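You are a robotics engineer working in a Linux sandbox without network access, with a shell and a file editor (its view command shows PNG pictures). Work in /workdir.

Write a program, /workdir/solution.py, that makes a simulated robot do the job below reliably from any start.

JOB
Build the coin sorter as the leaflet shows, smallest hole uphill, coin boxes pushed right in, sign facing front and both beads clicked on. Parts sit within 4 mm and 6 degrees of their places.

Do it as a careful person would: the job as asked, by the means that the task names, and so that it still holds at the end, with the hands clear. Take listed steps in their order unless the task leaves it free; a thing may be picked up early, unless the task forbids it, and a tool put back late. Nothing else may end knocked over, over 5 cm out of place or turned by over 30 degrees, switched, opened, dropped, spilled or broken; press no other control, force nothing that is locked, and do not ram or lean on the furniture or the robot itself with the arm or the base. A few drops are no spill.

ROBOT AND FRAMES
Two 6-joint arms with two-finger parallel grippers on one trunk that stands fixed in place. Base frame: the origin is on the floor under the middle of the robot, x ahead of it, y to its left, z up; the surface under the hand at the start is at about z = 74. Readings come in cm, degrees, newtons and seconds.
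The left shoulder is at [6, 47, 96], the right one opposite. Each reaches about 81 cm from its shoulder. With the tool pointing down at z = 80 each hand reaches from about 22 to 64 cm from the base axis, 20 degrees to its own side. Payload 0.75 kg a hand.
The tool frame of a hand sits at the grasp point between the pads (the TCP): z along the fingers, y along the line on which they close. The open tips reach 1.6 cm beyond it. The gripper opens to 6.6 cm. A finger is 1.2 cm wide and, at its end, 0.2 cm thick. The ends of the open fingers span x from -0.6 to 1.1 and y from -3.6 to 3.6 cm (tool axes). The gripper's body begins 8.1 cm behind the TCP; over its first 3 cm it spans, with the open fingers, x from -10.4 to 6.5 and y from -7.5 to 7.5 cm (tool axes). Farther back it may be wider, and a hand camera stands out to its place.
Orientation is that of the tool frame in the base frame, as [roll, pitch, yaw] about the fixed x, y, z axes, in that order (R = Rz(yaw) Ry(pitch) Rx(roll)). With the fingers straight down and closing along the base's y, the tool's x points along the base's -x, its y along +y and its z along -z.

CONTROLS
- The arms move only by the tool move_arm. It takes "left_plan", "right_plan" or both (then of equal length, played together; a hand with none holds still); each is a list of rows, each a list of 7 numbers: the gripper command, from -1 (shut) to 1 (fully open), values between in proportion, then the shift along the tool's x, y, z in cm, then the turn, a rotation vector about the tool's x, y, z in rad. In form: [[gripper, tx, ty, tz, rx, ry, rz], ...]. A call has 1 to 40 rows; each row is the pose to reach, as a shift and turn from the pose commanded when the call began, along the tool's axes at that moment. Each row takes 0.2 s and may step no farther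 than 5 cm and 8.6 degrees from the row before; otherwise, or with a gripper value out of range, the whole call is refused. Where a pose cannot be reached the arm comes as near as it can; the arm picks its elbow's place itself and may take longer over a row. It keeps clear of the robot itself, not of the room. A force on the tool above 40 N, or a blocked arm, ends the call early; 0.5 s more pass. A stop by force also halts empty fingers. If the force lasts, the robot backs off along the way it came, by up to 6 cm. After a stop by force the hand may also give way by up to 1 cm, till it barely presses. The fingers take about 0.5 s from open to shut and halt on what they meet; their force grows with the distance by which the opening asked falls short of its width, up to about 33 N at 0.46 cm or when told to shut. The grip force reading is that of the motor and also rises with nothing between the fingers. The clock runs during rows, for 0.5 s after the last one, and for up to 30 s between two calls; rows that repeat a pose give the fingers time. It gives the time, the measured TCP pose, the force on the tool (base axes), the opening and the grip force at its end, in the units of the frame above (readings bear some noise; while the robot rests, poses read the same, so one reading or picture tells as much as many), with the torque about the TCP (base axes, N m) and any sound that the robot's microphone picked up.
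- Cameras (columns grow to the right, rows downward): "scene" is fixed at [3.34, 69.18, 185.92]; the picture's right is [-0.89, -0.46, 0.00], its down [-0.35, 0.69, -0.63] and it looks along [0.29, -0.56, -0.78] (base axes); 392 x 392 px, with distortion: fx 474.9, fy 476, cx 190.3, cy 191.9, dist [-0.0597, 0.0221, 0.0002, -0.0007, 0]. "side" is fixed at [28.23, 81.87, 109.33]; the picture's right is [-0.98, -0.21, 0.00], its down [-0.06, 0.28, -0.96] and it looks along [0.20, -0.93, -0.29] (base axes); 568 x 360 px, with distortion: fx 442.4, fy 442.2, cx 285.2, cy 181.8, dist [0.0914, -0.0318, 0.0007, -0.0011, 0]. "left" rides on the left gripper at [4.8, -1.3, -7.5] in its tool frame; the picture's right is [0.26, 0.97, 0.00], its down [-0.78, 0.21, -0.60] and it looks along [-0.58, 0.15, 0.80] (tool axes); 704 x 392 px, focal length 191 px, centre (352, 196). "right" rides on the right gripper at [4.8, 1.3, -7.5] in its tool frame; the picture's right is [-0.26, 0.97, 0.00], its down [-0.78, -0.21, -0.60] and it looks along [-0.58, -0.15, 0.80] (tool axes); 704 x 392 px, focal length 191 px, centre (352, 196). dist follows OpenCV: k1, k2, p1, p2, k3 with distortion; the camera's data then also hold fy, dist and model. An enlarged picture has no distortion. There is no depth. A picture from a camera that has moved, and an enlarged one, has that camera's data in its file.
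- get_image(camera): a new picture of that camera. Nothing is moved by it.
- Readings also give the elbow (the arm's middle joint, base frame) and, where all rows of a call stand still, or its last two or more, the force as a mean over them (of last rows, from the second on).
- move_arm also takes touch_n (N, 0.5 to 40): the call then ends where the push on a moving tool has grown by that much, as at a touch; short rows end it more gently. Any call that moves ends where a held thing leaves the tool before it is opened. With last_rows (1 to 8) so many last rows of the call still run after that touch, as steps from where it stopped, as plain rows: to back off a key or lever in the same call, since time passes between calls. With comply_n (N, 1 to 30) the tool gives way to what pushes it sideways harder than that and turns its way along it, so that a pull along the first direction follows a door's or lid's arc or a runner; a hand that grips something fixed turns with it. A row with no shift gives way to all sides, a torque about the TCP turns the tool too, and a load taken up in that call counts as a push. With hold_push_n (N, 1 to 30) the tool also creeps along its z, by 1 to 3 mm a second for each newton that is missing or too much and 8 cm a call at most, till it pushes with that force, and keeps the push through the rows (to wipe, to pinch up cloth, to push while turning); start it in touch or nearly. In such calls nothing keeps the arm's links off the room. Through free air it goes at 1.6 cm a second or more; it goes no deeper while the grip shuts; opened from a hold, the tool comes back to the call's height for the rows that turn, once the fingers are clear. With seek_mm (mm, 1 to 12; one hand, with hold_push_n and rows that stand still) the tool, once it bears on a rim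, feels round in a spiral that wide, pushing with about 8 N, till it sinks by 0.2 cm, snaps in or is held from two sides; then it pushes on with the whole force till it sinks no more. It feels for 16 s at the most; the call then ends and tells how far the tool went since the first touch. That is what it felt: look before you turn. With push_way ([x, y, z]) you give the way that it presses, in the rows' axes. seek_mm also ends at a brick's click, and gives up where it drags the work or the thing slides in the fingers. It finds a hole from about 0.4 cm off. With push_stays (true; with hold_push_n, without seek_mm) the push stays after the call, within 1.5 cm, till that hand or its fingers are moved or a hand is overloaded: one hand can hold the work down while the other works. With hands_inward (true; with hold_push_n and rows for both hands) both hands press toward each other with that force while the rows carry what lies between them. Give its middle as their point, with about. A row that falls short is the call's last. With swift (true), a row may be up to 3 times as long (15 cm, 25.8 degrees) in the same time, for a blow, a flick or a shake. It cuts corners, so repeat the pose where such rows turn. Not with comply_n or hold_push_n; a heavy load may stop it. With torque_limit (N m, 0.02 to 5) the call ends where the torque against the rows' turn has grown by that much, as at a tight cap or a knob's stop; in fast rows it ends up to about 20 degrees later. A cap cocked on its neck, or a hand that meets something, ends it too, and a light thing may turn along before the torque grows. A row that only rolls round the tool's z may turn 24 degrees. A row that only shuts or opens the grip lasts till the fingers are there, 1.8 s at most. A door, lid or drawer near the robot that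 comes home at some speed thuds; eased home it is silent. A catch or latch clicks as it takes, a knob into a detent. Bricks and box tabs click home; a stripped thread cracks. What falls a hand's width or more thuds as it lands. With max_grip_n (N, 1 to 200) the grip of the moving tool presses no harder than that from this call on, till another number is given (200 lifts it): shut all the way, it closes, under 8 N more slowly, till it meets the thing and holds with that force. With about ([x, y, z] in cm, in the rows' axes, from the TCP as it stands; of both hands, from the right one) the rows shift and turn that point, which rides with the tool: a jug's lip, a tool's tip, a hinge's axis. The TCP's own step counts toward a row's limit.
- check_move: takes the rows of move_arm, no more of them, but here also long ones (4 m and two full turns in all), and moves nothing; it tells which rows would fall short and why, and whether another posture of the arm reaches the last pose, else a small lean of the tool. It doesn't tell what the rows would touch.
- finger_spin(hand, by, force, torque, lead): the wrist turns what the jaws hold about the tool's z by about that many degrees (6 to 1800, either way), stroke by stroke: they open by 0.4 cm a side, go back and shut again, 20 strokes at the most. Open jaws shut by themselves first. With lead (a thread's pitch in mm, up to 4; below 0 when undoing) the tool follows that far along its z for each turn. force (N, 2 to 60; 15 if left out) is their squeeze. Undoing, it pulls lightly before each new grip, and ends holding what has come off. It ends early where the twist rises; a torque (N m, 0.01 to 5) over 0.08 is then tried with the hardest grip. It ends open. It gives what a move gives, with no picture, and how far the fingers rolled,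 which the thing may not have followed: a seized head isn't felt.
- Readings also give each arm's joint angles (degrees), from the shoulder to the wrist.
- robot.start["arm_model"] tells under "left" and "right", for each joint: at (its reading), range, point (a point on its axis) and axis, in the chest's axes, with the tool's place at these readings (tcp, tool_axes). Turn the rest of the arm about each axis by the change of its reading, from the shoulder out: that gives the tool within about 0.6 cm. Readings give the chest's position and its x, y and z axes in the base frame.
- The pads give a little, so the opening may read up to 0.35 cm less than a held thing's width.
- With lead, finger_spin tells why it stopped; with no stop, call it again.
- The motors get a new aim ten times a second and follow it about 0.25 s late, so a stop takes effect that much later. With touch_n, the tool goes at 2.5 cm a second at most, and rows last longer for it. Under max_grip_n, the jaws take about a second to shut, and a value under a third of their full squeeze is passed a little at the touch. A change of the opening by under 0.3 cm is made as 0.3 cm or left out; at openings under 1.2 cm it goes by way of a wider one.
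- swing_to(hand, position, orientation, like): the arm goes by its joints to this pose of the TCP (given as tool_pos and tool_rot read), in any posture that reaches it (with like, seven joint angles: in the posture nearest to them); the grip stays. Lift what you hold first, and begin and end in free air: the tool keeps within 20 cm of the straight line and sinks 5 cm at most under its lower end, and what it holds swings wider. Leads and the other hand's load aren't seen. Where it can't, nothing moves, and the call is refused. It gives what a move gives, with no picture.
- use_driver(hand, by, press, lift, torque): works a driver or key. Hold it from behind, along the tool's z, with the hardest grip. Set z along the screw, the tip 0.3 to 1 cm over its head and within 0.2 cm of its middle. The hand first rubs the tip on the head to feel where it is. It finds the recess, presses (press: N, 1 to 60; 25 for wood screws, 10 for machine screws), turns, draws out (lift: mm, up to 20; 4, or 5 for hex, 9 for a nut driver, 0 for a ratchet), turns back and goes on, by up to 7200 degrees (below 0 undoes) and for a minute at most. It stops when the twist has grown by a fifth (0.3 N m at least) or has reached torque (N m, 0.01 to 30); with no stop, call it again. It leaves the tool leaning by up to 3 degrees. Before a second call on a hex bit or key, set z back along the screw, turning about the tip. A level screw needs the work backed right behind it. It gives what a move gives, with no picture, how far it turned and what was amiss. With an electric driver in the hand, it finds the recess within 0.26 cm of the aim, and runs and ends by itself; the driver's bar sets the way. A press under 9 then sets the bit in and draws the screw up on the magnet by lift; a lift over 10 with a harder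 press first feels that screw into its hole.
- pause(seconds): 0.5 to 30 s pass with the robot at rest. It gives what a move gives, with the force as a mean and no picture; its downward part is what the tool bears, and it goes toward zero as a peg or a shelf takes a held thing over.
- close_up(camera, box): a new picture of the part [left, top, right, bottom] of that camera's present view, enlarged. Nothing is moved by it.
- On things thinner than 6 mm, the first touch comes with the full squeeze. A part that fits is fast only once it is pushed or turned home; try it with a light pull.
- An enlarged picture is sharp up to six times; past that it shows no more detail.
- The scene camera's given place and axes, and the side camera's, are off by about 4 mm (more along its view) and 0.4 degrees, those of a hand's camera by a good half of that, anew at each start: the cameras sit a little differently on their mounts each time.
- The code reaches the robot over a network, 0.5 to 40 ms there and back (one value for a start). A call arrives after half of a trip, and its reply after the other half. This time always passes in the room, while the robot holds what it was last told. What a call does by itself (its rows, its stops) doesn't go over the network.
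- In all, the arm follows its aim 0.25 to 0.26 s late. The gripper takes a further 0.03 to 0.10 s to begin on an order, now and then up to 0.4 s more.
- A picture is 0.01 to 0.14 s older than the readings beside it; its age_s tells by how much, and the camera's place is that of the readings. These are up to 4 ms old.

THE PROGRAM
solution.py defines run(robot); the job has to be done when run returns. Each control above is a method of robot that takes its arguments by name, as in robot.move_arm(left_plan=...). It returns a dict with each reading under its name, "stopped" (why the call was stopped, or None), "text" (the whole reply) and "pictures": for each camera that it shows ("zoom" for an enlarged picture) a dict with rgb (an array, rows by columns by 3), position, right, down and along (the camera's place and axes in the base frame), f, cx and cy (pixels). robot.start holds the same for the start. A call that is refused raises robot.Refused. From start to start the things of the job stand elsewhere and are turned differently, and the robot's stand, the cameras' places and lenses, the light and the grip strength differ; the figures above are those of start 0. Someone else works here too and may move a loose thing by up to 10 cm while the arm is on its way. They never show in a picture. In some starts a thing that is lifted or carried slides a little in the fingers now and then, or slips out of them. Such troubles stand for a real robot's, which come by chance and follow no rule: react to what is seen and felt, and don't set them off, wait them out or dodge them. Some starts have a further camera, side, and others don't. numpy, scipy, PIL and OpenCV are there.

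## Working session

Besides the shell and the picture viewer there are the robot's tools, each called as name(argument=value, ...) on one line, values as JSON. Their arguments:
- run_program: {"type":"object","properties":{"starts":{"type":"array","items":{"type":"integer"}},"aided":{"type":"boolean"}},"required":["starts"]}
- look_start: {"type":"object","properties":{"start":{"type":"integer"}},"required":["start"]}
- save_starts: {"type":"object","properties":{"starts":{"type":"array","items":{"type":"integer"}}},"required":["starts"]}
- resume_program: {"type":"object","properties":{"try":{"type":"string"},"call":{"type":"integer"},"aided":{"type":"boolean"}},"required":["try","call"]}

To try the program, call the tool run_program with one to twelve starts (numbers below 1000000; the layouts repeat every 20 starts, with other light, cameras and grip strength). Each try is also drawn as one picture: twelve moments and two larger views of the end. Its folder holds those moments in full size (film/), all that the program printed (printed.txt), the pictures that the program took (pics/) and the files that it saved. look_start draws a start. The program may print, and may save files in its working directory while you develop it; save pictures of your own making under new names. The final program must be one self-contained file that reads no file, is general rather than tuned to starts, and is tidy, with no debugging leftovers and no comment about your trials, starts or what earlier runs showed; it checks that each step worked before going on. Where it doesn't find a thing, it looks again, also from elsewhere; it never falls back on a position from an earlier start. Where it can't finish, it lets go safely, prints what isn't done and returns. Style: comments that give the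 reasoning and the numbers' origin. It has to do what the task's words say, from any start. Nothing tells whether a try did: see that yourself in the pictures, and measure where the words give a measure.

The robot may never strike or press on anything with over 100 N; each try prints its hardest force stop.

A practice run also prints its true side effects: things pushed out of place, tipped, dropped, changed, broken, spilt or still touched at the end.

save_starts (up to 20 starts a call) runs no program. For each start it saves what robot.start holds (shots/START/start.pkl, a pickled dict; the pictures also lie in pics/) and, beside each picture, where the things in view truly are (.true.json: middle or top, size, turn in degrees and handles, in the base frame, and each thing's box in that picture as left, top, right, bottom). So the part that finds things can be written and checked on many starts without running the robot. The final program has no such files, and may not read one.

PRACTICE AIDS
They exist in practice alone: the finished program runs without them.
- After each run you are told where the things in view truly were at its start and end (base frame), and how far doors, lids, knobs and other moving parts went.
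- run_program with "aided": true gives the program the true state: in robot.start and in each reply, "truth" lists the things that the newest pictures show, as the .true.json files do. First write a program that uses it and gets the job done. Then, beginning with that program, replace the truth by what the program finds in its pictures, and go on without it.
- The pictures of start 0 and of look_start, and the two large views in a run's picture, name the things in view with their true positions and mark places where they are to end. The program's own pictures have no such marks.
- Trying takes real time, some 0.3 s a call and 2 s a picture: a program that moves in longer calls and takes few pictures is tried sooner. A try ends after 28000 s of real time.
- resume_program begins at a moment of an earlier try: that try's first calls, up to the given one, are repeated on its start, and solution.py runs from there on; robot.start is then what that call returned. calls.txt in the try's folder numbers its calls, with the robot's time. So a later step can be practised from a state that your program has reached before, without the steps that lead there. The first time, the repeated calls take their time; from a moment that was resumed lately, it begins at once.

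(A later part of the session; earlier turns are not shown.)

```bash
cd /workdir && cp dev/final_B.py solution.py && diff -rq /tmp/src_C src; cat src/50_scene* 
```

```text
# --------------------------------------------------------------------------------------
# The table with all that is on it: keeping clear of it, and finding it in pictures.
# --------------------------------------------------------------------------------------


class Obstacles:
    """The boxes round some frames' shapes, for distances to points."""

    def __init__(self, frames, wide_berth=()):
        boxes = [(frame.world(), low, high) for frame in frames for low, high in frame.shape.bounds]
        boxes += [(frame.world(), low - 1.5, high + 1.5) for frame in wide_berth for low, high in frame.shape.bounds]
        self.axes = np.array([T[:3, :3] for T, _, _ in boxes])
        self.middles = np.array([apply(T, (low + high) / 2) for T, low, high in boxes])
        self.halves = np.array([(high - low) / 2 for _, low, high in boxes])

    def distances(self, points, which=slice(None)):
        beyond = np.abs((points - self.middles[which, None]) @ self.axes[which]) - self.halves[which, None]
        return norm(np.maximum(beyond, 0), axis=2) + np.minimum(beyond.max(2), 0)

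    def clearance(self, points, enough=4.0):
        middle = (points.min(0) + points.max(0)) / 2
        near = self.distances(middle[None])[:, 0] < norm(points - middle, axis=1).max() + enough
        return min(self.distances(points, near).min(), enough) if near.any() else enough


def finger_skin(arm, opening):
    return np.vstack([f.shape.skin + [0, side * opening / 2, 0] for f, side in zip(arm.fingers, (-1, 1))])


def swept(arm, poses):
    """The room that a hand takes up at some poses."""
    return Obstacles([Frame("hand", None, T @ inv(arm.hand.world()) @ frame.world(), frame.shape)
                      for T in poses for frame in (arm.hand, *arm.fingers)])


def watching_pose(target, azimuth, elevation, distance, ahead):
    """The tool pose whose camera sees a target in the given direction, 'ahead' degrees ahead of the fingers' axis."""
    way = apply(turn("z", azimuth) @ turn("y", elevation), (1, 0, 0))
    return shift(*(target - distance * way)) @ turn("z", azimuth) @ turn("y", elevation + ahead - 90) @ DOWN @ shift(
        -4.8, 0, 7.5)


class Scene:
    def __init__(self, robot):
        self.sounds = set()   # what was heard, in moves of either arm, since work on the present part began
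        self.left, self.right = self.arms = Arm(robot, "left", self.sounds), Arm(robot, "right", self.sounds)
        self.left.other, self.right.other = self.right, self.left
        # Until they are found, the trays and the board are put in the middle of the part of the table where each
        # is searched for: ahead of the left arm, of the robot's middle and of the right arm.
        self.left_tray = Frame("left tray", None, shift(47, 20, TABLE), left_tray_shape())
        self.right_tray = Frame("right tray", None, shift(40, -40, TABLE), right_tray_shape())
        self.board = Frame("board", None, shift(50, -10, TABLE + BOARD), board_shape())
        self.top = Top("top", self.board)
        self.parts = kit(self.left_tray, self.right_tray, self.board, self.top)
        self.boxes = [part for part in self.parts if part.how.kind == "box"]
        # The robot's own stand, and the back of the table from 5 cm behind the left tray, where the leaflet leans.
        self.room = [Frame("table", None, None, plain_block((18, 120), (-120, 120), (0, TABLE))),
                     Frame("stand", None, None, plain_block((-30, 18), (-70, 70), (79.5, 83.3))),
                     Frame("back", self.left_tray, None, plain_block((21.5, 60), (-50, 20), (0, 12))),
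                     Frame("back", self.left_tray, None, plain_block((26, 60), (-50, 20), (12, 30)))]

    def things(self):
        return [self.left_tray, self.right_tray, self.board, *self.parts]

    def on(self, support):
        return [thing for thing in self.things() if support in thing.chain()]

    # ---- moving among things

    def obstacles(self, arm, but=None, other_arm=True):
        frames = [thing for thing in self.things() if thing is not but and arm.hand not in thing.chain()]
        other = [arm.other.hand, *arm.other.fingers, *arm.other.links] if other_arm else []
        return Obstacles(frames + self.room, other)

    def travel(self, arm, goal, may_ask=True):
        """Takes the hand, with what it holds, to a true pose: up and back as far as need be, across, and down.

        may_ask: where the way is tight, the other arm may be parked first.
        """
        end = arm.joints_for(goal)
        if not arm.chain.easy(end):
            raise Trouble(f"the {arm.name} arm cannot reach")
        obstacles, start = self.obstacles(arm), arm.hand.world()
        skins = [arm.hand.shape.skin, finger_skin(arm, arm.opening)]
        if arm.held:
            skins.append(apply(inv(start) @ arm.held.world(), arm.held.shape.skin))
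        skin = np.vstack(skins)
        ends = [(apply(T, skin), obstacles.clearance(apply(T, skin))) for T in (start, goal)]

        def length(a, b):
            return 45 * norm((a - b)[:3]) + 20 * norm((a - b)[3:])   # about the hand's way in cm

        def shortfall(a, b):
            """3 cm of room are wanted, except near the ends, where there may not be so much."""
            worst = 0
            for q in np.linspace(a, b, int(length(a, b) / 2.5) + 2):
                points = apply(arm.true_pose(q), skin)
                wanted = min([3.0] + [room - 0.3 + 0.2 * norm(points - at, axis=1).max() for at, room in ends])
                worst = max(worst, wanted - obstacles.clearance(points))
            return worst

        def waypoints(T, q):
            inward = np.r_[(arm.chain.shoulder - T[:3, 3])[:2], 0]
            found = [(q, 0)]
            for up, back in ((4, 0), (9, 0), (3, 8), (9, 6), (15, 3), (15, 12), (21, 8), (21, 18)):
                above = shift(*(back * inward / norm(inward) + [0, 0, up])) @ T
                via = arm.joints_for(above, q) if arm.chain.stretch(above) < STRETCH else None
                if arm.chain.easy(via):
                    found.append((via, shortfall(q, via)))
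            return found

        best = shortfall(arm.q, end), [end]
        if best[0] > 0:
            routes = itertools.product(waypoints(start, arm.q), waypoints(goal, end))
            for (a, bad_a), (b, bad_b) in sorted(routes, key=lambda r: length(arm.q, r[0][0]) + length(
                    r[0][0], r[1][0]) + length(r[1][0], end)):
                if max(bad_a, bad_b) < best[0]:
                    best = min(best, (max(bad_a, bad_b, shortfall(a, b)), [a, b, end]), key=lambda found: found[0])
        if best[0] > 1 and may_ask and not arm.other.held:
            self.park(arm.other, may_ask=False)
            return self.travel(arm, goal, may_ask=False)
        if best[0] > 2:
            raise Trouble(f"the {arm.name} arm finds no free way")
        # Each leg starts and ends slowly, since the arm follows a quarter of a second late and would cut corners.
        path = []
        for a, b in zip([arm.q] + best[1], best[1]):
            if length(a, b) > 0:
                count = int(length(a, b) / 2.6) + 3
                path += [a + (b - a) * (1 - np.cos(np.pi * k / count)) / 2 for k in range(1, count + 1)]
        arm.follow(path or [end], learn=0.8)

    def park(self, arm, may_ask=True):
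        """Takes a hand back toward its shoulder, high above its tray."""
        self.travel(arm, grip_pose((34, 33 * arm.side, TABLE + 27), 15, -10 * arm.side), may_ask)

    def make_way(self, arm, poses):
        """Parks the other hand if it is near any of this hand's coming poses."""
        other = arm.other
        skin = apply(other.hand.world(), np.vstack([other.hand.shape.skin, finger_skin(other, other.opening)]))
        if swept(arm, poses).clearance(skin, 6) < 6:
            self.park(other)

    def station(self, arm, target, azimuths, elevations, distances, ahead, keep_off=None, visible=()):
        """The first pose with a view of the target that a hand can take with room to spare, or None.

        keep_off: the room that the other hand is going to need. visible: points that nothing may hide.
        """
        obstacles, things = self.obstacles(arm), self.obstacles(arm.other, other_arm=False)
        skin = np.vstack([arm.hand.shape.skin, finger_skin(arm, OPENING)])
        for distance, elevation, azimuth in itertools.product(distances, elevations, azimuths):
            T = watching_pose(target, azimuth, elevation, distance, ahead)
            points, lens = apply(T, skin), (T @ arm.camera.local)[:3, 3]
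            rays = [point + np.arange(2, distance)[:, None] * (lens - point) / distance for point in visible]
            if (arm.chain.stretch(T) < STRETCH - 2 and obstacles.clearance(points) >= 4
                    and (keep_off is None or keep_off.clearance(points, 7) >= 7)
                    and all(things.clearance(ray) > 0.5 and keep_off.clearance(ray) > 0.3 for ray in rays)
                    and arm.chain.easy(arm.joints_for(T))):
                return T
        return None

    def stand_at(self, arm, station):
        if norm(difference(station, arm.hand.world()) / slack(2, 5)) > 1:
            self.travel(arm, station)
        if not arm.held and arm.grip < 1:
            arm.set_opening(OPENING)

    # ---- looking

    def sight(self, arm, counted, points=None, margin=0.0):
        """A new picture, with all that may hide things in it and the things whose edges count."""
        drawn = self.things() + arm.fingers + [arm.other.hand, *arm.other.fingers, *arm.other.links]
        return arm.picture(points, margin), drawn, counted

    def kept(self, arm, sights):
        """Hangs a hand's sights on a stand-in for it, so that the hand may move on. Gives the stand-in."""
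        stand_in = Frame("stand-in", None, arm.hand.world())
        for view, drawn, _ in sights:
            view.camera = Frame("camera", stand_in, arm.camera.local)
            drawn[:] = [Frame(f.name, stand_in, f.local, f.shape) if f in arm.fingers else f for f in drawn]
        return stand_in

    def sways(self, support, sight):
        """The slack of the top and guesses at its sway, if a picture of a support shows both the top and the board.

        The top fills most of a picture, so a fit may also have followed it and taken the board along by mistake.
        """
        view, drawn, _ = sight
        if not any(part.parent is self.top for part in self.on(support)):
            return {}, []
        view.render(drawn)
        if view.edge_points(self.board).weight.sum() < 40:
            return {}, []
        steps = [sway - self.top.sway() for sway in (-SWAY, 0, SWAY) if abs(sway - self.top.sway()) > 0.2]
        guesses = [{self.top: self.top.local @ shift(y=step), support: support.local @ shift(y=-back)}
                   for step in steps for back in (0, step)]
        return {self.top: slack((0, SWAY / 2, 0), 0)}, guesses

    def bearing(self, arm, support, sight):
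        """Finds a hand's true pose from its picture of a tray or the board with what stands on it."""
        strange, things = arm.strangeness(), self.on(support)
        sights = [(*sight[:2], things)]
        hand = slack(0.2 + 0.7 * strange, 0.4 + 2 * strange)
        # A hand that has stood still since it was last sighted is mostly where it was; a change is then the support's.
        still = hand if strange > 0.02 else slack(0.06, 0.12)

        def borne_out(fit):
            """The share of the edges that are seen, leaving out the loose part that fits worst: it may be gone."""
            loose = [[thing for thing in things if thing is not part] for part in things[1:] if part.loose()]
            return max(fit.agreement(some)[0] for some in [things] + loose)

        # The trays and the board lie loose, and each part that is drawn out or set in may shift them a little.
        top, sways = self.sways(support, sight)
        fit = Fit(sights, {arm.hand: still, support: slack((0.15, 0.15, 0), (0, 0, 0.4)), **top})
        if strange > 0.3 or borne_out(fit.best_of(sways)) < 0.68:
            fit.undo()
            fit.best_of(sways + fit.guesses([arm.hand, *top]))
        share = borne_out(fit)
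        if fit.agreement()[1] > 150 and (share < 0.6 or fit.surprise() > 25):
            # That explains the picture badly: something may have given the support a shove.
            self.report("bearing doubtful", fit)
            found = fit.poses()
            fit.undo()
            shoved = Fit(sights, {arm.hand: hand, support: slack((1.5, 1.5, 0), (0, 0, 5)), **top})
            if borne_out(shoved.search([support, arm.hand, *top], count=5000)) > share - 0.02:
                fit = shoved
            else:
                adopt(found)
        self.report("bearing", fit)
        if borne_out(fit) < 0.52 or fit.agreement()[1] < 40 or fit.surprise() > 25:
            fit.undo()
            raise Trouble(f"the {support.name} is not where it was")
        arm.sighted()

    def overviews(self, arm, middle):
        """Takes a hand to one view of a place on the table after another, yielding at each."""
        outward = np.arctan2(*(middle - arm.chain.shoulder)[1::-1]) / DEG
        for azimuth, elevation, distance in ((0.5, 58, 36), (1, 50, 42), (0, 68, 40), (0.5, 45, 34)):
            azimuths = azimuth * outward * np.array([1, 0.5, 1.5])
            station = self.station(arm, middle, azimuths, (elevation, elevation + 8), [distance], 14)
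            if station is not None:
                self.stand_at(arm, station)
                yield

    def find_support(self, arm, support, spread, turned=5):
        """Searches the table for a tray or the board, within about so many cm and degrees of its supposed place."""
        things = self.on(support)
        for _ in self.overviews(arm, apply(support.world(), support.shape.middle)):
            busy = [arm.other.hand, *arm.other.fingers, arm.other.held] if arm.other.held else []
            sight = arm.picture(), things + arm.fingers + busy, things
            doubt, finds = 0.4 + 0.6 * arm.strangeness(), []
            free = {support: slack((spread, spread, 0), (0, 0, turned)), arm.hand: slack(doubt, 2.4 * doubt),
                    **self.sways(support, sight)[0]}
            before = {frame: frame.local for frame in free}
            # A search goes by the edges that are in view from where it starts, so it is started from several places.
            for x, y in itertools.product((0, -spread, spread), repeat=2):
                adopt({**before, support: shift(x, y) @ before[support]})
                fit = Fit([sight], free).search([support, arm.hand], count=8000, keep=5)
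                self.report("find " + support.name, fit)
                share, total = fit.agreement()
                finds.append((share * (total > 100), fit.poses()))
                if finds[-1][0] > 0.72:
                    break
            share, found = max(finds, key=lambda find: find[0])
            if share > 0.55:   # a right fit shows 0.7 to 0.9 of its edges, a wrong one about 0.4
                adopt(found)
                return arm.sighted()
            adopt(before)
        raise Trouble(f"the {support.name} was not found")

    def is_seen(self, part, fit, least):
        """Whether a fit's last picture shows at least such a share of a part's edges and, on a tray, its colour."""
        share, total = fit.agreement([part])
        coloured = not (part.paint and part.loose()) or fit.sights[-1][0].paint_of(part) == part.paint
        return bool(share >= least and total > 8 and coloured)

    def way_round(self, part, fit):
        """Whether what tells a part's front from its back is where a fit has it; None if that is not in view."""
        if part.how.kind == "sign":
            front, back = (fit.sights[-1][0].lettered(part, face) for face in ("front", "back"))
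            return front if back is None else not back
        share, total = fit.agreement([part], {"box": "wood", "ramp": "dark"}.get(part.how.kind))   # the tab, the holes
        dbg("   mark", part.name, round(share, 2), round(total))
        return bool(share > 0.5) if total > 15 else None

    def lies_there(self, arm, part):
        """Whether a picture bears out how a loose part is taken to lie; None if it does not show which way round."""
        sight = self.sight(arm, self.on(part.parent), apply(part.world(), part.shape.points), 5)
        fit = Fit([sight], {arm.hand: slack(0.2, 0.4), part: slack((0.2, 0.2, 0.03), (0.5, 0.5, 2))}).refine(8)
        self.report("stock " + part.name, fit)
        verdict = self.is_seen(part, fit, 0.62) and self.way_round(part, fit)
        fit.undo()
        return verdict

    def search_round(self, part, sight):
        """Searches a picture for a loose part, turned in any way and moved by up to the 10 cm that are stated."""
        others = Obstacles([other for other in self.on(part.parent)[1:] if other is not part] + self.room[1:])
        before, middle, finds = part.local, part.shape.middle, []

        def plausible():
            body = apply(part.world(), np.vstack([part.shape.skin, middle]))
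            return (self.is_seen(part, fit, 0.55) and others.clearance(body) > -0.3
                    and self.way_round(part, fit) is not False)

        for angle in range(0, 360 // len(part.how.turns), 30):
            part.local = before @ shift(*middle) @ turn("z", angle) @ shift(*-middle)
            fit = Fit([sight], {part: slack((5, 5, 0.05), (0.3, 0.3, 12))})
            share, total = fit.search([part], plausible, count=12000, keep=10).agreement()
            self.report("find %s %d" % (part.name, angle), fit)
            if plausible():
                finds.append(((self.way_round(part, fit) is True, (share - 0.25) * total), part.local))
        part.lay(replace(part.spot, local=max(finds, key=lambda find: find[0])[1] if finds else before))
        return bool(finds)

    def find_loose(self, arm, part):
        """Looks for a part that lay on a tray, from one place after another."""
        for _ in self.overviews(arm, apply(part.world(), part.shape.middle)):
            sight = self.sight(arm, [part], apply(part.world(), part.shape.points), 11)
            self.bearing(arm, part.parent, sight)
            if self.lies_there(arm, part) or self.search_round(part, sight):
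                return
        raise Trouble(f"the {part.name} was not found")

    def take_stock(self, arm, tray):
        """Sees how each loose part lies on a tray that the hand has just found, and searches for those in doubt."""
        for part in [part for part in self.on(tray)[1:] if part.loose() and not self.lies_there(arm, part)]:
            with suppress(Trouble):   # it may be hidden by a neighbour, and is looked for again when its turn comes
                self.find_loose(arm, part)

    def survey(self):
        for arm in self.arms:
            raised = shift(z=max(0, TABLE + 28 - arm.hand.world()[2, 3])) @ arm.hand.world()   # well above the posts
            if arm.chain.stretch(raised) < STRETCH:
                arm.move(raised, step=2, learn=0.8)
            if not (arm.find_camera() or arm.find_camera()):
                print(f"The {arm.name} camera does not show its fingers well; going by its stated place.")
        # Both arms see the board, which ties together what each finds on its own side.
        self.find_support(self.right, self.right_tray, 7)
        self.take_stock(self.right, self.right_tray)
        self.find_support(self.right, self.board, 7)
        self.find_support(self.left, self.board, 0.3, 0.7)
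        self.find_support(self.left, self.left_tray, 7)
        self.take_stock(self.left, self.left_tray)
```

```bash
cd /workdir && cat src/70_work*
```

```text
# --------------------------------------------------------------------------------------
# The work: taking a part, setting it in under the other hand's camera, and checking it.
# --------------------------------------------------------------------------------------

PEG_ROOM = 0.24                               # the radius of the sign's holes less that of the posts' pegs
ALONG_PADS = np.array([1, 0, 1, 0, 1, 0])     # the parts of a twist (tool axes) that shut fingers leave free
MISHAPS = 5                                   # so many are put up with for one part
# The fingers taper by 11 degrees, so at this lean their underside is level. It bears on the bead 2 cm from their tips.
ON_TOP = shift(z=BEAD_HEIGHT) @ turn("y", -79) @ DOWN @ shift(-1.26, 0, 0.4)


def up_to_date(sight, arm, then):
    """Splits a sight in two if a hand has crept from the pose that it then had: for its part, the camera goes along."""
    view, drawn, counted = sight
    if not arm.held or np.allclose(arm.hand.world(), then):
        return [sight]
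    along = copy.copy(view)
    along.camera = Frame("camera", view.camera.parent)
    along.camera.put(arm.hand.world() @ inv(then) @ view.camera.world())
    return [(view, drawn, [thing for thing in counted if thing is not arm.held]), (along, drawn, [arm.held])]


class Worker(Planner):
    # ---- taking hold

    def locate(self, arm, thing):
        """Finds, from one picture, where a hand truly is and how a thing stands on its tray or on the board."""
        support = thing.chain()[-1]
        sight = self.sight(arm, self.on(support), apply(thing.world(), thing.shape.points), 4 + 2 * arm.strangeness())
        self.bearing(arm, support, sight)
        fit = Fit([sight], {arm.hand: slack(0.2, 0.4), thing: slack((0.08, 0.08, 0.03), 1.0)}).refine(8)
        self.report("locate " + thing.name, fit)
        arm.sighted()
        return fit

    def approach(self, arm, thing, grip, wary):
        """Brings the open fingers round a thing, looking twice on the way in. wary: mind its neighbours too."""
        for back, less in ((BACK, 2.5), (2.5, 0)):
            fit = self.locate(arm, thing)
            if fit.agreement([thing])[0] < 0.5 or thing in self.parts and not self.is_seen(thing, fit, 0.5):
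                fit.undo()
                raise Trouble(f"the {thing.name} is not where it was")
            for other in self.on(thing.chain()[-1])[1:]:
                share, total = fit.agreement([other])
                if wary and other.loose() and total > 60 and share < 0.35:
                    raise Trouble(f"the {other.name} is not where it was")
            # A hand that is off its line gets on to it first: going on aslant, a fingertip could catch an edge.
            hold = thing.world() @ grip
            if norm(arm.miss(hold @ shift(z=-back), PINCH)) > 0.5:
                arm.move(hold @ shift(z=-back), step=0.8, learn=0.5)
            arm.move(hold @ shift(z=-less), step=0.8, learn=0.5)
        arm.settle(hold, PINCH, (0.2, 0.08, 0.2), hold[:3, :3], tries=4)
        dbg("pinch miss", arm.miss(hold, PINCH) @ hold[:3, :3])
        if norm(arm.miss(hold, PINCH)) > 0.6:
            raise Trouble(f"the hand does not get to the {thing.name}")
        arm.rest()

    def pinch(self, arm, thing, grip, how, wary=True):
        """Shuts the fingers on a thing, with the tool at a pose given in the thing's frame."""
        self.make_way(arm, [thing.world() @ grip @ shift(z=-back) for back in (0, BACK)])
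        arm.set_opening(how.width + how.gap)
        self.travel(arm, thing.world() @ grip @ shift(z=-BACK))
        outside = arm.hand.world()
        try:
            self.approach(arm, thing, grip, wary)
            arm.shut(how.squeeze)
            dbg("opening", arm.opening)
            if not how.fits(arm.opening):
                raise Trouble(f"the fingers did not shut on the {thing.name}")
        except Trouble:
            arm.set_opening(how.width + how.gap)
            arm.move(outside)
            raise

    def let_go(self, arm, how):
        arm.rest()
        arm.held = None
        arm.set_opening(how.width + how.gap)
        arm.move(arm.hand.world() @ shift(z=-BACK), step=0.8)

    def shift_board(self, place):
        """Slides the empty board over the table by the socket of its right post."""
        arm, board = self.right, self.board
        grip = grip_pose(SOCKET.points[0], SOCKET.leans[0])
        self.pinch(arm, board, grip, SOCKET)
        arm.move(place @ grip, step=0.6)
        board.local = place.copy()
        self.let_go(arm, SOCKET)
        # The trays have stayed, so they tell the board's shift from the hand's error.
        sight = self.sight(arm, [board, self.right_tray, self.left_tray])
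        fit = Fit([sight], {board: slack((1, 1, 0), (0, 0, 8)), arm.hand: slack(0.3, 0.6)}).search([board])
        self.report("board moved", fit)
        if fit.agreement([board])[0] < 0.5 or norm(difference(board.local, place) / slack(1, 4)) > 1:
            raise Trouble("the board did not follow the hand")
        arm.sighted()

    def take(self, plan, part, wary):
        arm, source = plan.arm, plan.source
        part.local, part.how = source.local.copy(), plan.how
        self.make_way(arm, [source.stop() @ part.world() @ plan.grip])
        self.pinch(arm, part, plan.grip, part.how, wary)
        # The fingers centre the part between them and turn it flat against their faces.
        arm.pads.local, arm.held, arm.plan = shift(*PINCH), part, plan
        slip = to_twist(inv(arm.pads.world()) @ part.world() @ plan.grip @ shift(*PINCH))
        part.parent, part.local = arm.pads, from_twist(slip * ALONG_PADS) @ inv(plan.grip @ shift(*PINCH))
        self.draw_out(arm, source)

    def back_off(self, arm, spot, short):
        """Takes the held part straight out of a spot, without turning it, till it is about so far short of it."""
        more = short - self.short_of(arm.held, spot)
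        if more > 0.3:
            arm.move(shift(*spot.outward(more)) @ arm.hand.world(), step=0.6)

    def draw_out(self, arm, spot):
        """Takes the held part out to a spot's first stop."""
        inside = shift(*spot.outward(-self.short_of(arm.held, spot))) @ arm.hand.world()
        if any(spot.aside):
            self.back_off(arm, spot, spot.engage + HOVER / 2)
        arm.move(spot.stop() @ inside, step=0.6)

    # ---- setting in

    def stations(self, arm, part, spot, poses):
        """Where the idle hand is to watch the way in from, clear of the working hand's poses.

        One view tells depth poorly, so a second one is sought that looks from a direction as unlike as may be.
        """
        entry = shift(*spot.outward(spot.engage)) @ spot.world()
        eye, room, tip = arm.other, swept(arm, poses), apply(entry, part.how.tip)
        details, distances = [apply(entry, point) for point in part.how.details], (30, 36, 44, 52)
        azimuths = arm.side * np.array([50, 65, 35, 80])
        for elevations, visible in (((50, 40, 60, 30), details), ((40, 30, 50, 60), ()))[not details:]:
            first = self.station(eye, tip, azimuths, elevations, distances, 20, room, visible)
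            if first is not None:
                break
        else:
            if spot.support is not self.board and spot.engage <= LYING:
                return []   # for merely laying a part on a tray, the hand's own camera will do
            raise Trouble(f"the {eye.name} hand finds no place to watch from")
        middle = apply(entry, part.shape.middle)
        taken = abs(np.arctan2(*(tip - (first @ eye.camera.local)[:3, 3])[1::-1])) / DEG
        for azimuth in sorted(range(5, 100, 10), key=lambda azimuth: -abs(azimuth - taken))[:6]:
            second = self.station(eye, middle, [arm.side * azimuth], (30, 40, 20, 55), distances, 20, room)
            if second is not None:
                dbg("stations", [(T @ eye.camera.local)[:3, 3] - tip for T in (first, second)])
                return [first, second]
        return [first]

    def watch(self, arm, part, spot, stations):
        """Pictures of a part at its spot: the other hand's from each station, and last this hand's own.

        Gives them with the slack of all frames but the part's.
        """
        region = np.vstack([apply(T, part.shape.points) for T in (part.world(), spot.world())])
        others = [thing for thing in self.on(spot.support) if thing is not part]
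        eye, counted, taken, free = arm.other, others + [part], [], {}
        for station in sorted(stations, key=lambda T: norm(difference(T, eye.hand.world()))):
            self.stand_at(eye, station)
            seen = [self.sight(eye, counted, region, 3 + 2 * eye.strangeness())]
            seen += [self.sight(eye, counted, apply(part.world(), [point]), 4) for point in part.how.details]
            self.bearing(eye, spot.support, seen[0])
            free[self.kept(eye, seen)] = slack(0.2, 0.4)
            taken += [(sight, arm.hand.world()) for sight in seen]
        strange = arm.strangeness()
        own = self.sight(arm, counted, region, 3 + 2 * strange)
        # Any touch may have tipped a post over to the other side of its socket, so each is searched for from upright.
        for post in others[1:]:
            if post.how.kind == "post":
                post.lay(post.spot)
                Fit([(*sight[:2], [post]) for sight, _ in taken], {post: slack(*post.how.play)}).search([post], keep=1)
        free[arm.hand] = slack(0.15 + 0.75 * strange, 0.3 + 2 * strange)
        free.update({other: slack(*other.how.play) for other in others[1:]})
        return [half for sight, then in taken for half in up_to_date(sight, arm, then)] + [own], free

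    def look_at_work(self, arm, part, spot, stations, doubt):
        """Fits both hands and the part in the fingers to pictures from both hands.

        doubt: 1 where the part may have moved in the fingers since it was last seen, less where it had little cause.
        """
        if not part.how.fits(arm.opening):
            raise Trouble(f"the {part.name} is no longer between the fingers")
        sights, free = self.watch(arm, part, spot, stations)

        def fit_with(sights, free, slide, swing):
            """A part can slide and swing along the pads, but it stays flat between them."""
            flat = shift(*PINCH) @ from_twist(to_twist(shift(*-PINCH) @ arm.pads.local) * ALONG_PADS)
            return Fit(sights, {**free, arm.pads: slack((slide, 0.06, slide), (0.7, swing, 0.7))}, {arm.pads: flat})

        fit = fit_with(sights, free, 0.2 * doubt, 2 * doubt).refine(8)
        if doubt >= 1 or fit.agreement([part])[0] < 0.68:
            # The hand may be off, or the part may have moved farther between the fingers, or both.
            fit.undo()
            moved = [(view, drawn, [part]) for view, drawn, counted in sights[:-1] if part in counted] + sights[-1:]
            for swing in (7, 20):
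                rough = fit_with(moved, {arm.hand: free[arm.hand]}, 0.5, swing)
                for frames in ([arm.hand], [arm.hand, arm.pads], [arm.pads]):
                    rough.search(frames, keep=2)
                self.report("search " + part.name, rough)
                if rough.agreement([part])[0] > 0.6:
                    break
            fit = fit_with(sights, free, 0.2, 2).refine(8)
        self.report("work " + part.name, fit)
        if fit.agreement([part])[0] < 0.5:
            raise Trouble(f"the {part.name} is not seen in the fingers")
        arm.sighted()

    def leans(self):
        """How far the tips of the left and of the right post lie from over their sockets."""
        return [(apply(post.local, (0, 0, POST_LENGTH)) - post.home.local[:3, 3]) * [1, 1, 0]
                for post in self.parts if post.how.kind == "post"]

    def goal(self, part, spot, short=0.0):
        """The pose in the room of a part that is so far short of a spot, on its way in.

        The beads and the sign go by where the posts' tips are; on its way down, the sign draws the posts upright.
        """
        target = spot.local
        if part.how.kind == "bead" and same_place(spot, part.home):
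            target = shift(*self.leans()[int(target[1, 3] < 0)]) @ target
        if part.how.kind == "sign" and same_place(spot, part.home):
            left, right = np.array(self.leans()) * min(short / (spot.engage - spot.ledge), 1)
            target = nudged(target, np.r_[(left + right) / 2, 0, 0, (right - left)[0] / (2 * POST_Y)])
        return shift(*spot.outward(short)) @ spot.base.world() @ target

    def hand_at(self, arm, spot, short=0.0):
        """The hand's pose that has the held part so far short of a spot."""
        return self.goal(arm.held, spot, short) @ inv(arm.held.world()) @ arm.hand.world()

    def short_of(self, part, spot):
        """How far a part's tip still has to go."""
        tip = part.how.tip
        return (apply(part.world(), tip) - apply(self.goal(part, spot), tip)) @ spot.outward(1)

    def steady(self, arm, spot, T):
        """Brings the hand to a pose, as exactly as the held part needs it for going into a spot."""
        how = arm.held.how
        points = apply(inv(arm.hand.world()) @ arm.held.world(), how.details or how.tip)
        arm.settle(T, points, how.within, spot.support.world()[:3, :3], tries=12)
        dbg("settled", *arm.miss(T, points) @ spot.support.world()[:3, :3], *(self.leans() if spot.ledge else ()))
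        if np.abs(arm.miss(T, points)).max() > 0.7:
            raise Trouble(f"the {arm.held.name} is caught on something")

    def line_up(self, arm, spot, stations, rim, aside=np.eye(4)):
        """Looks at the held part just short of a rim that lies so far out from a spot, and sets it right over it."""
        self.back_off(arm, spot, rim + 0.4)
        arm.move(self.hand_at(arm, spot, rim + 0.5), step=0.5, learn=0.5)
        arm.rest()
        self.look_at_work(arm, arm.held, spot, stations, 0.5)
        self.steady(arm, spot, aside @ self.hand_at(arm, spot, rim + 0.25))

    def thread(self, arm, sign, spot, stations):
        """Lowers the sign over the posts' pegs, to just above their shoulders. False where it rests on a tip."""
        if self.short_of(sign, spot) > spot.engage - 0.3:
            self.line_up(arm, spot, stations, spot.engage)
        over = self.hand_at(arm, spot, spot.engage - spot.ledge + 0.3)
        arm.move(over, step=0.35)
        dbg(" peg", arm.miss(over, PINCH))
        if self.short_of(sign, spot) > spot.engage - 0.15:
            return False
        # The holes have under 1 mm of room round the posts. If these splay, the one that leans more is pushed up.
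        (_, left, _), (_, right, _) = self.leans()
        if abs(left - right) > 0.1:
            push = -np.sign(left + right) * (PEG_ROOM + abs(left - right) / 2)
            dbg(" splay", left, right, push)
            self.steady(arm, spot, shift(*push * spot.support.world()[:3, 1]) @ over)
        return True

    def enter(self, arm, part, spot, stations, aside):
        """Lines the held part up and slides it in. False where it meets a rim instead.

        The joints give way, so a part that is held up stays short of its aim, and presses with a few newtons only.
        """
        if spot.ledge and not self.thread(arm, part, spot, stations):
            return False
        rim = spot.engage - spot.ledge
        self.line_up(arm, spot, stations, rim, aside)
        for n, short in enumerate(np.linspace(max(rim - 0.5, 0), 0, int(rim / 1.4) + 1 + (rim > 0.5))):
            trail = arm.trail
            arm.move(aside @ self.hand_at(arm, spot, short), step=0.35, learn=0.4)
            dbg(" in", round(short, 2), arm.miss(self.hand_at(arm, spot, short), apply(inv(arm.hand.world()) @ part.world(), part.how.tip)) @ spot.support.world()[:3, :3])
            allowed = short + (0.45 if n else 0.33)
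            # A long way in is watched as it goes. Once in, a part that seems held up is looked at before it comes out.
            if rim > 4 and n % 2 == 0 and short > 0 or n and self.short_of(part, spot) > allowed:
                self.look_at_work(arm, part, spot, stations, 0.5)
            if self.short_of(part, spot) > allowed:
                arm.trail = trail   # this miss was no fault of the command
                return False
        return True

    def seat(self, arm, spot):
        """Carries the held part to a spot, sets it in, lets go and looks whether it sits."""
        part, how = arm.held, arm.held.how
        inside = self.hand_at(arm, spot)
        poses = [spot.stop() @ inside, self.hand_at(arm, spot, spot.engage), inside, inside @ shift(z=-BACK)]
        self.make_way(arm, poses)
        self.travel(arm, poses[0])
        arm.rest()
        stations = self.stations(arm, part, spot, poses)
        watched = stations if how.details else stations[:1]
        # A part that has swung in the fingers is first set straight, well short of the way in.
        for _ in range(4):
            self.look_at_work(arm, part, spot, watched, 1)
            stop = spot.stop() @ self.hand_at(arm, spot)
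            if norm(difference(stop, arm.hand.world())[3:]) < 2.5 * DEG:
                break
            arm.move(stop, step=0.5, learn=0.5)
        # Where it meets the rim, it is tried again with both views, then also a little to each side.
        crosswise = sorted(np.argsort(np.abs(spot.way))[:2], key=lambda axis: how.within[axis])
        across = (spot.support.world()[:3, :3] * how.within)[:, crosswise]
        try:
            for offsets in ((0, 0), (0, 0), (3, 0), (-3, 0), (0, 2), (0, -2), (3, 2), (-3, -2), (3, -2), (-3, 2)):
                aside = shift(*across @ offsets)
                if self.enter(arm, part, spot, watched, aside) or self.clicked(part):
                    break
                watched = stations
            else:
                raise Trouble(f"the {part.name} does not go in")
            arm.press(aside @ self.hand_at(arm, spot), -spot.outward(how.push))
            self.look_at_work(arm, part, spot, watched, 1)
            dbg("seen", tw(difference(inv(spot.support.world()) @ part.world(), spot.local)))
            if self.short_of(part, spot) > 0.3:
                raise Trouble(f"the {part.name} does not go right in")
        except Trouble:
            if not self.clicked(part):
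                if how.fits(arm.opening):
                    self.draw_out(arm, spot)
                raise
        reached = self.goal(part, spot)
        part.lay(spot)
        part.put(reached)
        self.let_go(arm, how)
        self.check(arm, part, watched)
        if how.kind == "bead" and same_place(spot, part.home) and not self.clicked(part):
            self.click_on(part)

    def clicked(self, part):
        """Whether a bead was heard to click on. It must then not be pulled at again, for its post would come along."""
        return part.how.kind == "bead" and bool(self.sounds)

    def click_on(self, part):
        """Presses on a bead, with shut fingers laid level on its top, until it is heard to click.

        Between the pads it slips before it clicks, and from under a fingertip it escapes, since the post has play.
        """
        spot = part.spot
        obstacles = self.obstacles(self.right, but=part, other_arm=False)
        cost, side, arm = min(((*self.best_side(arm, part.how, obstacles, spot, ON_TOP), arm) for arm in self.arms),
                              key=lambda option: option[0])
        if cost == np.inf:
            raise Trouble(f"no arm can press on the {part.name}")

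        def over(height):
            return pose(part.world()[:3, 3] + spot.outward(height), side.world()[:3, :3]) @ ON_TOP

        poses = [over(3), over(0)]
        dbg("click_on", arm.name, arm.joints_for(poses[1]) / DEG)
        self.make_way(arm, poses)
        arm.set_opening(0)
        self.travel(arm, poses[0])
        stations = self.stations(arm, part, spot, poses)[:1]
        self.look_at(arm, part, stations)
        for _ in range(3):
            arm.move(over(1), step=0.6, learn=0.5)
            self.look_at(arm, part, stations)
            arm.settle(over(0.3), (0, 0, 0), 0.15)
            touch = over(0)
            with suppress(Trouble):   # the robot's own stop on force may end it
                for force in range(3, 32, 2):   # push fits are said to take up to 25 N
                    arm.press(touch, -spot.outward(force))
                    dbg("press", force, tw(difference(arm.hand.world(), touch)), "force", arm.robot.last[arm.name + "_wrist_force"], arm.opening)
                    if self.clicked(part) or norm(arm.miss(touch, (0, 0, 0))) > 1.5:
                        break
            arm.move(over(1.5), step=0.6)
            if self.clicked(part):
                return
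        raise Trouble(f"the {part.name} does not click")

    def look_at(self, arm, part, stations):
        """Fits a part that has been let go to pictures from both hands. Gives the share of its edges that are seen."""
        arm.rest()
        sights, free = self.watch(arm, part, part.spot, stations)
        self.bearing(arm, part.spot.support, sights[-1])
        fit = Fit(sights, {**free, part: slack((0.08, 0.08, 0.03), 1.0)}).refine(8)
        self.report("check " + part.name, fit)
        arm.sighted()
        share = fit.agreement([part])[0]
        if share < 0.7:
            elsewhere = Fit([(*sight[:2], [part]) for sight in sights], {part: slack(0.4, 3)}).search([part])
            self.report("elsewhere " + part.name, elsewhere)
            if elsewhere.agreement()[0] < share + 0.15:
                elsewhere.undo()
            share = max(share, elsewhere.agreement()[0])
        return share

    def check(self, arm, part, stations):
        """Makes sure from pictures that a part sits in its spot, within the job's 4 mm and 6 degrees less a margin."""
        share = self.look_at(arm, part, stations)
        off = difference(part.world(), self.goal(part, part.spot))
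        off[:3] += np.cross(off[3:], part.world()[:3, :3] @ part.shape.middle)
        dbg("left at", tw(off), share)
        if share < 0.45 or norm(off[:3]) > 0.36 or norm(off[3:]) > 5 * DEG:
            raise Trouble(f"the {part.name} does not sit right")

    # ---- keeping going

    def holder(self, part):
        return next((arm for arm in self.arms if arm.held is part), None)

    def look_afresh(self, part):
        """After a mishap, finds again what may have been moved."""
        arm = self.holder(part)
        if arm and not part.how.fits(arm.opening):
            # It has slipped out, and is looked for round the nearer end of its way.
            part.lay(min(arm.plan.source, arm.plan.target, key=lambda spot: norm((spot.world() - part.world())[:3, 3])))
            self.let_go(arm, part.how)
            arm = None
        support = arm.plan.target.support if arm else part.spot.support
        if arm:
            self.find_support(arm.other, support, 3)
            self.rethink(arm)
        else:
            eye = self.left if apply(support.world(), support.shape.middle)[1] > 0 else self.right
            self.park(eye.other)
            self.find_support(eye, support, 4)
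            self.take_stock(eye, support)
            if not part.loose():
                part.lay(part.spot)
                sight = self.sight(eye, [part], apply(part.world(), part.shape.points), 5)
                Fit([sight], {part: slack(0.3, 2)}).search([part])

    def bring(self, part, next_leg):
        """Carries a part leg by leg, until it is in its place or next_leg has no more to do with it."""
        self.sounds.clear()
        for mishaps in range(MISHAPS + 1):
            try:
                if mishaps:
                    self.look_afresh(part)
                while not part.done:
                    if not self.holder(part):
                        self.square_up()
                        plan = next_leg(part)
                        if plan is None:
                            return
                        dbg("==", part.name, plan.arm.name, "lean", round(np.arccos(-plan.grip[2, 2]) / DEG), apply(plan.grip, PINCH), "to", plan.target.local[:3, 3])
                        self.take(plan, part, wary=mishaps < 2)
                    arm = self.holder(part)
                    self.seat(arm, arm.plan.target)
                    part.done = same_place(part.spot, part.home)
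                    checkpoint(self)
                return
            except Trouble as trouble:
                print(f"Mishap: {trouble}.")
                part.done = self.clicked(part)
        raise Trouble(f"the {part.name} could not be brought to its place")

    def prepare(self):
        """Turns boxes the right way round while no sorter is in the hand's way, and lays the board within reach."""
        for box in self.boxes:
            self.bring(box, self.righting_leg)
        place = self.best_board_place()
        for mishaps in range(MISHAPS + 1 if place is not None else 0):
            try:
                if mishaps:
                    self.find_support(self.right, self.board, 5)
                return self.shift_board(place)
            except Trouble as trouble:
                print(f"Mishap: {trouble}.")

    def look_over(self, arm):
        """Fits the whole sorter to a picture from a hand's own side."""
        self.park(arm.other)
        middle = apply(self.board.world(), (0, 0, 8))
        station = self.station(arm, middle, -arm.side * np.array([25, 40, 10]), (25, 35, 45), (36, 42, 30), 20)
        if station is None:
            raise Trouble(f"the {arm.name} hand finds no place to look from")
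        self.stand_at(arm, station)
        things = self.on(self.board)
        for part in things[1:]:
            if part.how.kind in ("rib", "rail"):   # they fit closely, so all that they are off by counts as sway
                part.lay(part.spot)
        points = np.vstack([apply(thing.world(), thing.shape.points) for thing in things])
        sight = self.sight(arm, things, points, 3 + 2 * arm.strangeness())
        self.bearing(arm, self.board, sight)
        fit = Fit([sight], {arm.hand: slack(0.2, 0.4), **{part: slack(*part.how.play) for part in things[1:]}}).refine()
        self.report("inspect", fit)
        return fit

    def centre_rib(self):
        """Shuts the fingers on the front edge of a rib, just where it would be if it stood upright."""
        options = []
        for rib in [part for part in self.parts if part.how.kind == "rib" and part.done]:
            upright, obstacles = Spot(self.board, rib.home.local), self.obstacles(self.right, but=rib, other_arm=False)
            for arm, lean in itertools.product(self.arms, (35, 45, 55)):
                grip = grip_pose((-4.4, 0, rib.shape.points[:, 2].max() - 1.8), lean)
                cost = self.end_cost(arm, rib.how, obstacles, upright, grip)
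                options.append((cost, arm, rib, upright.world() @ grip))
        cost, arm, rib, hold = min(options, key=lambda option: option[0])
        dbg("== centre", rib.name, arm.name, "lean", cost, hold[:3, 3], self.top.sway())
        if cost == np.inf:
            raise Trouble("no arm can set the ribs upright")
        self.pinch(arm, rib, inv(rib.world()) @ hold, rib.how, wary=False)
        self.top.local = np.eye(4)
        self.let_go(arm, rib.how)

    def square_up(self):
        """Sets the ribs upright if they were last seen to lean, and looks whether they stay so."""
        for _ in range(MISHAPS):
            if self.top.upright():
                return
            try:
                self.look_over(self.right)
                if not self.top.upright():
                    self.centre_rib()
                    self.look_over(self.right)
            except Trouble as trouble:
                print(f"Mishap: {trouble}.")

    def inspect(self):
        """A last look at the sorter with each hand. A part that both pictures belie is no longer taken for done."""
        shares = {part: [] for part in self.parts}
        for arm in self.arms:
            with suppress(Trouble):
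                fit = self.look_over(arm)
                for part in self.parts:
                    share, total = fit.agreement([part])
                    shares[part] += [share] * int(total > 25)
        for part in self.parts:
            part.done = max(shares[part], default=1) > 0.4

    def assemble(self):
        for part in self.parts:
            self.bring(part, self.next_leg)
        self.inspect()
        for box in self.boxes:   # of all parts, only these can still be got at once the sorter stands
            self.bring(box, self.next_leg)
        self.square_up()

    def put_back(self, arm):
        """Frees a hand after a failure: its part goes back where it came from, or is let go just over that place."""
        part, source = arm.held, arm.plan.source
        with suppress(Trouble):
            self.seat(arm, source)
        if arm.held:
            with suppress(Trouble):
                self.travel(arm, source.stop() @ self.hand_at(arm, source))
                arm.move(self.hand_at(arm, source, source.engage), step=0.5)
            self.let_go(arm, part.how)

    def finish(self):
        for arm in self.arms:
            with suppress(Trouble):
                if arm.held:
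                    self.put_back(arm)
        for arm in self.arms:
            with suppress(Trouble):
                self.park(arm)
        undone = [part.name for part in self.parts if not part.done] + ["ribs upright"] * (not self.top.upright())
        print("Not done: " + ", ".join(undone) + "." if undone else "The coin sorter is built.")
```

```bash
cd /workdir && for s in 1 17; do echo "--- $s"; grep -n -A26 "^== sign\|== sign" runs/050_start$s/printed.txt | head -48 | cut -c1-190; done; grep -n "def lay" -A12 src/48_kit*; grep -n "def loose" -A4 src/48_kit*; grep -n "def put" -A4 src/*
```

```text
--- 1
--- 17
100:    def lay(self, spot):
101-        self.parent, self.local, self.spot = spot.base, spot.local.copy(), spot
102-
103-    def loose(self):
104-        """Whether it just lies on a tray, where it may be moved about, rather than in a holder."""
105-        return self.parent is not self.home.support and self.parent is self.spot.support and self.spot.engage <= LYING
106-
107-
108-def kit(left, right, board, top):
109-    """All parts in the leaflet's order, from the left and the right tray to the board."""
110-    how = Handling("wall", CARD, [(0, y, 3.4) for y in (0, -2.5, -5)], range(20, 55, 5), 90, (0, 180),
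111-                   (0, 0, -TAB), (0.03, 0.12, 0.15))
112-    parts = [Part("stop wall", wall_shape(), how, Spot(right, shift(0, 0, 0.6 + TAB), TAB),
103:    def loose(self):
104-        """Whether it just lies on a tray, where it may be moved about, rather than in a holder."""
105-        return self.parent is not self.home.support and self.parent is self.spot.support and self.spot.engage <= LYING
106-
107-
src/30_vision.py:26:    def put(self, world_pose):
src/30_vision.py-27-        self.local = world_pose.copy() if self.parent is None else inv(self.parent.world()) @ world_pose
src/30_vision.py-28-
src/30_vision.py-29-    def jacobian(self, world_points):
src/30_vision.py-30-        """How points that the frame carries move when it is shifted along and turned about its own axes."""
--
src/70_work.py:538:    def put_back(self, arm):
src/70_work.py-539-        """Frees a hand after a failure: its part goes back where it came from, or is let go just over that place."""
src/70_work.py-540-        part, source = arm.held, arm.plan.source
src/70_work.py-541-        with suppress(Trouble):
src/70_work.py-542-            self.seat(arm, source)
```

```bash
cd /workdir && cat dev/lib.py | head -60; grep -n "Mishap" runs/050_start29/printed.txt | tail -8; grep -n -B1 -A40 "== left bead" runs/050_start29/printed.txt | tail -75 | cut -c1-170
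```

```text
import json,glob,sys,time,pickle
for _f in sorted(glob.glob('/workdir/src/[1-8]*.py')): exec(compile(open(_f).read(),_f,'exec'))
np.set_printoptions(precision=3,suppress=True,linewidth=170)
def load(f):
    d=json.load(open(f[:-4]+'.json')); rgb=cv2.imread(f)[...,::-1].copy()
    R=np.array([d['right'],d['down'],d['along']]).T; u,_,v=np.linalg.svd(R)
    V=View(rgb,d['f'],d['cx'],d['cy'],Frame('cam',None,pose(d['position'],u@v))); V.name=f.split('/')[-1]; V.T0=V.camera.local.copy(); return V
def V_(run,n): return load(sorted(glob.glob('/workdir/runs/%03d*/pics/%03d_*.png'%(run,n)))[0])
def show(ims,out='pics/a.png',cols=2):
    h=max(i.shape[0] for i in ims); w=max(i.shape[1] for i in ims)
    W=np.zeros((h*((len(ims)+cols-1)//cols),w*cols,3),np.uint8)
    for k,i in enumerate(ims): W[h*(k//cols):h*(k//cols)+i.shape[0],w*(k%cols):w*(k%cols)+i.shape[1]]=i
    cv2.imwrite('/workdir/'+out,W[...,::-1])
def overlay(view,drawn,counted=None,s=1.5,rot=True,text=''):
    view.render(drawn); im=cv2.resize(view.rgb,None,fx=s,fy=s,interpolation=cv2.INTER_CUBIC)
    for fr in (drawn if counted is None else counted):
        e=view.edge_points(fr)
        if not len(e.points): continue
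        px=view.pixel_of(apply(fr.world(),e.points)); pl,q=view.edge_candidates(e,3)
        hit=np.max(q*np.exp(-.5*((pl-np.sum(px*e.normal,1)[:,None])/1.2)**2),1)
        for p,h in zip(px,hit):
            cv2.circle(im,tuple(np.rint(((p+.5)*s-.5)*16).astype(int)),16,(0,255,0) if h>.3 else (255,0,255),-1,cv2.LINE_AA,4)
    if rot and view.width==704: im=im[::-1,::-1].copy()
    cv2.putText(im,getattr(view,'name','')+' '+text,(4,14),0,.5,(255,255,0))
    return im
def rectify(view,T,ur,vr,s=50,grid=1):
    U,V=np.meshgrid(np.arange(ur[0],ur[1],1/s),np.arange(vr[1],vr[0],-1/s))
    q=view.pixel_of(apply(T,np.stack([U,V,0*U],-1))).astype('f4')
    im=cv2.remap(view.rgb,q[...,0],q[...,1],cv2.INTER_CUBIC); ov=im.copy()
    for u in range(int(np.ceil(ur[0])),int(ur[1])+1,grid):
        x=int(round((u-ur[0])*s)); cv2.line(ov,(x,0),(x,9999),(0,255,255),1); cv2.putText(im,str(u),(x+2,12),0,.4,(255,255,255))
    for v in range(int(np.ceil(vr[0])),int(vr[1])+1,grid):
        y=int(round((vr[1]-v)*s)); cv2.line(ov,(0,y),(9999,y),(0,255,255),1); cv2.putText(im,str(v),(2,y-2),0,.4,(255,255,255))
    return cv2.addWeighted(im,.75,ov,.25,0)
def pnp(view,pts,px,rot=True):
    """seed the camera from clicked pixels (in the rotated picture)"""
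    from scipy.optimize import least_squares
    px=np.array(px,float); px=[703,391]-px if rot else px; T0=view.camera.local.copy()
    def r(x):
        view.camera.local=T0@from_twist(x); return np.r_[(view.pixel_of(pts)-px).ravel(),x/slack(2,5)]
    r(least_squares(r,np.zeros(6)).x)
def bundle(views,build,P,free,rounds=((8,4),(5,2.5),(4,1.5),(3,1),(3,.8)),cam=slack(2,5),verbose=True):
    """build(P)->list of frames (world poses); fits cameras and the parameters in free {name:sigma}"""
    P0=dict(P); names=list(free); Tp=[v.camera.local.copy() for v in views]
    for reach,width in rounds:
        frames=build(P); groups=[]
        for iv,v in enumerate(views):
            v.render(frames+getattr(v,'extra',[]))
            for k,fr in enumerate(frames):
                e=v.edge_points(fr,3.0)
                if len(e.points): groups.append((iv,k,e,*v.edge_candidates(e,reach)))
        for it in range(3):
            def pts(frs,k,e):
                sh=frs[k].shape; en=sh.points[sh.edge_ends[e.index]]
                return apply(frs[k].world(),en[:,0]+e.along[:,None]*(en[:,1]-en[:,0]))
            frs=build(P); alt=[build({**P,n:P[n]+1e-3}) for n in names]
            N=6*len(views)+len(names); st=np.r_[np.tile(1/cam**2,len(views)),[1/free[n]**2 for n in names]]
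            dep=np.r_[np.concatenate([to_twist(inv(T)@v.camera.local) for T,v in zip(Tp,views)]),[P[n]-P0[n] for n in names]]
            H=np.diag(st); g=-st*dep
            for iv,k,e,pl,q in groups:
11:Mishap: the right bead is not where it was.
12:Mishap: the left tray is not where it was.
14:Mishap: the left bead is not where it was.
15:Mishap: the left bead does not go in.
16:Mishap: the left bead does not go in.
17:Mishap: the left bead does not go in.
18:Mishap: the left bead does not go in.
19:Mishap: the left bead does not go in.
```

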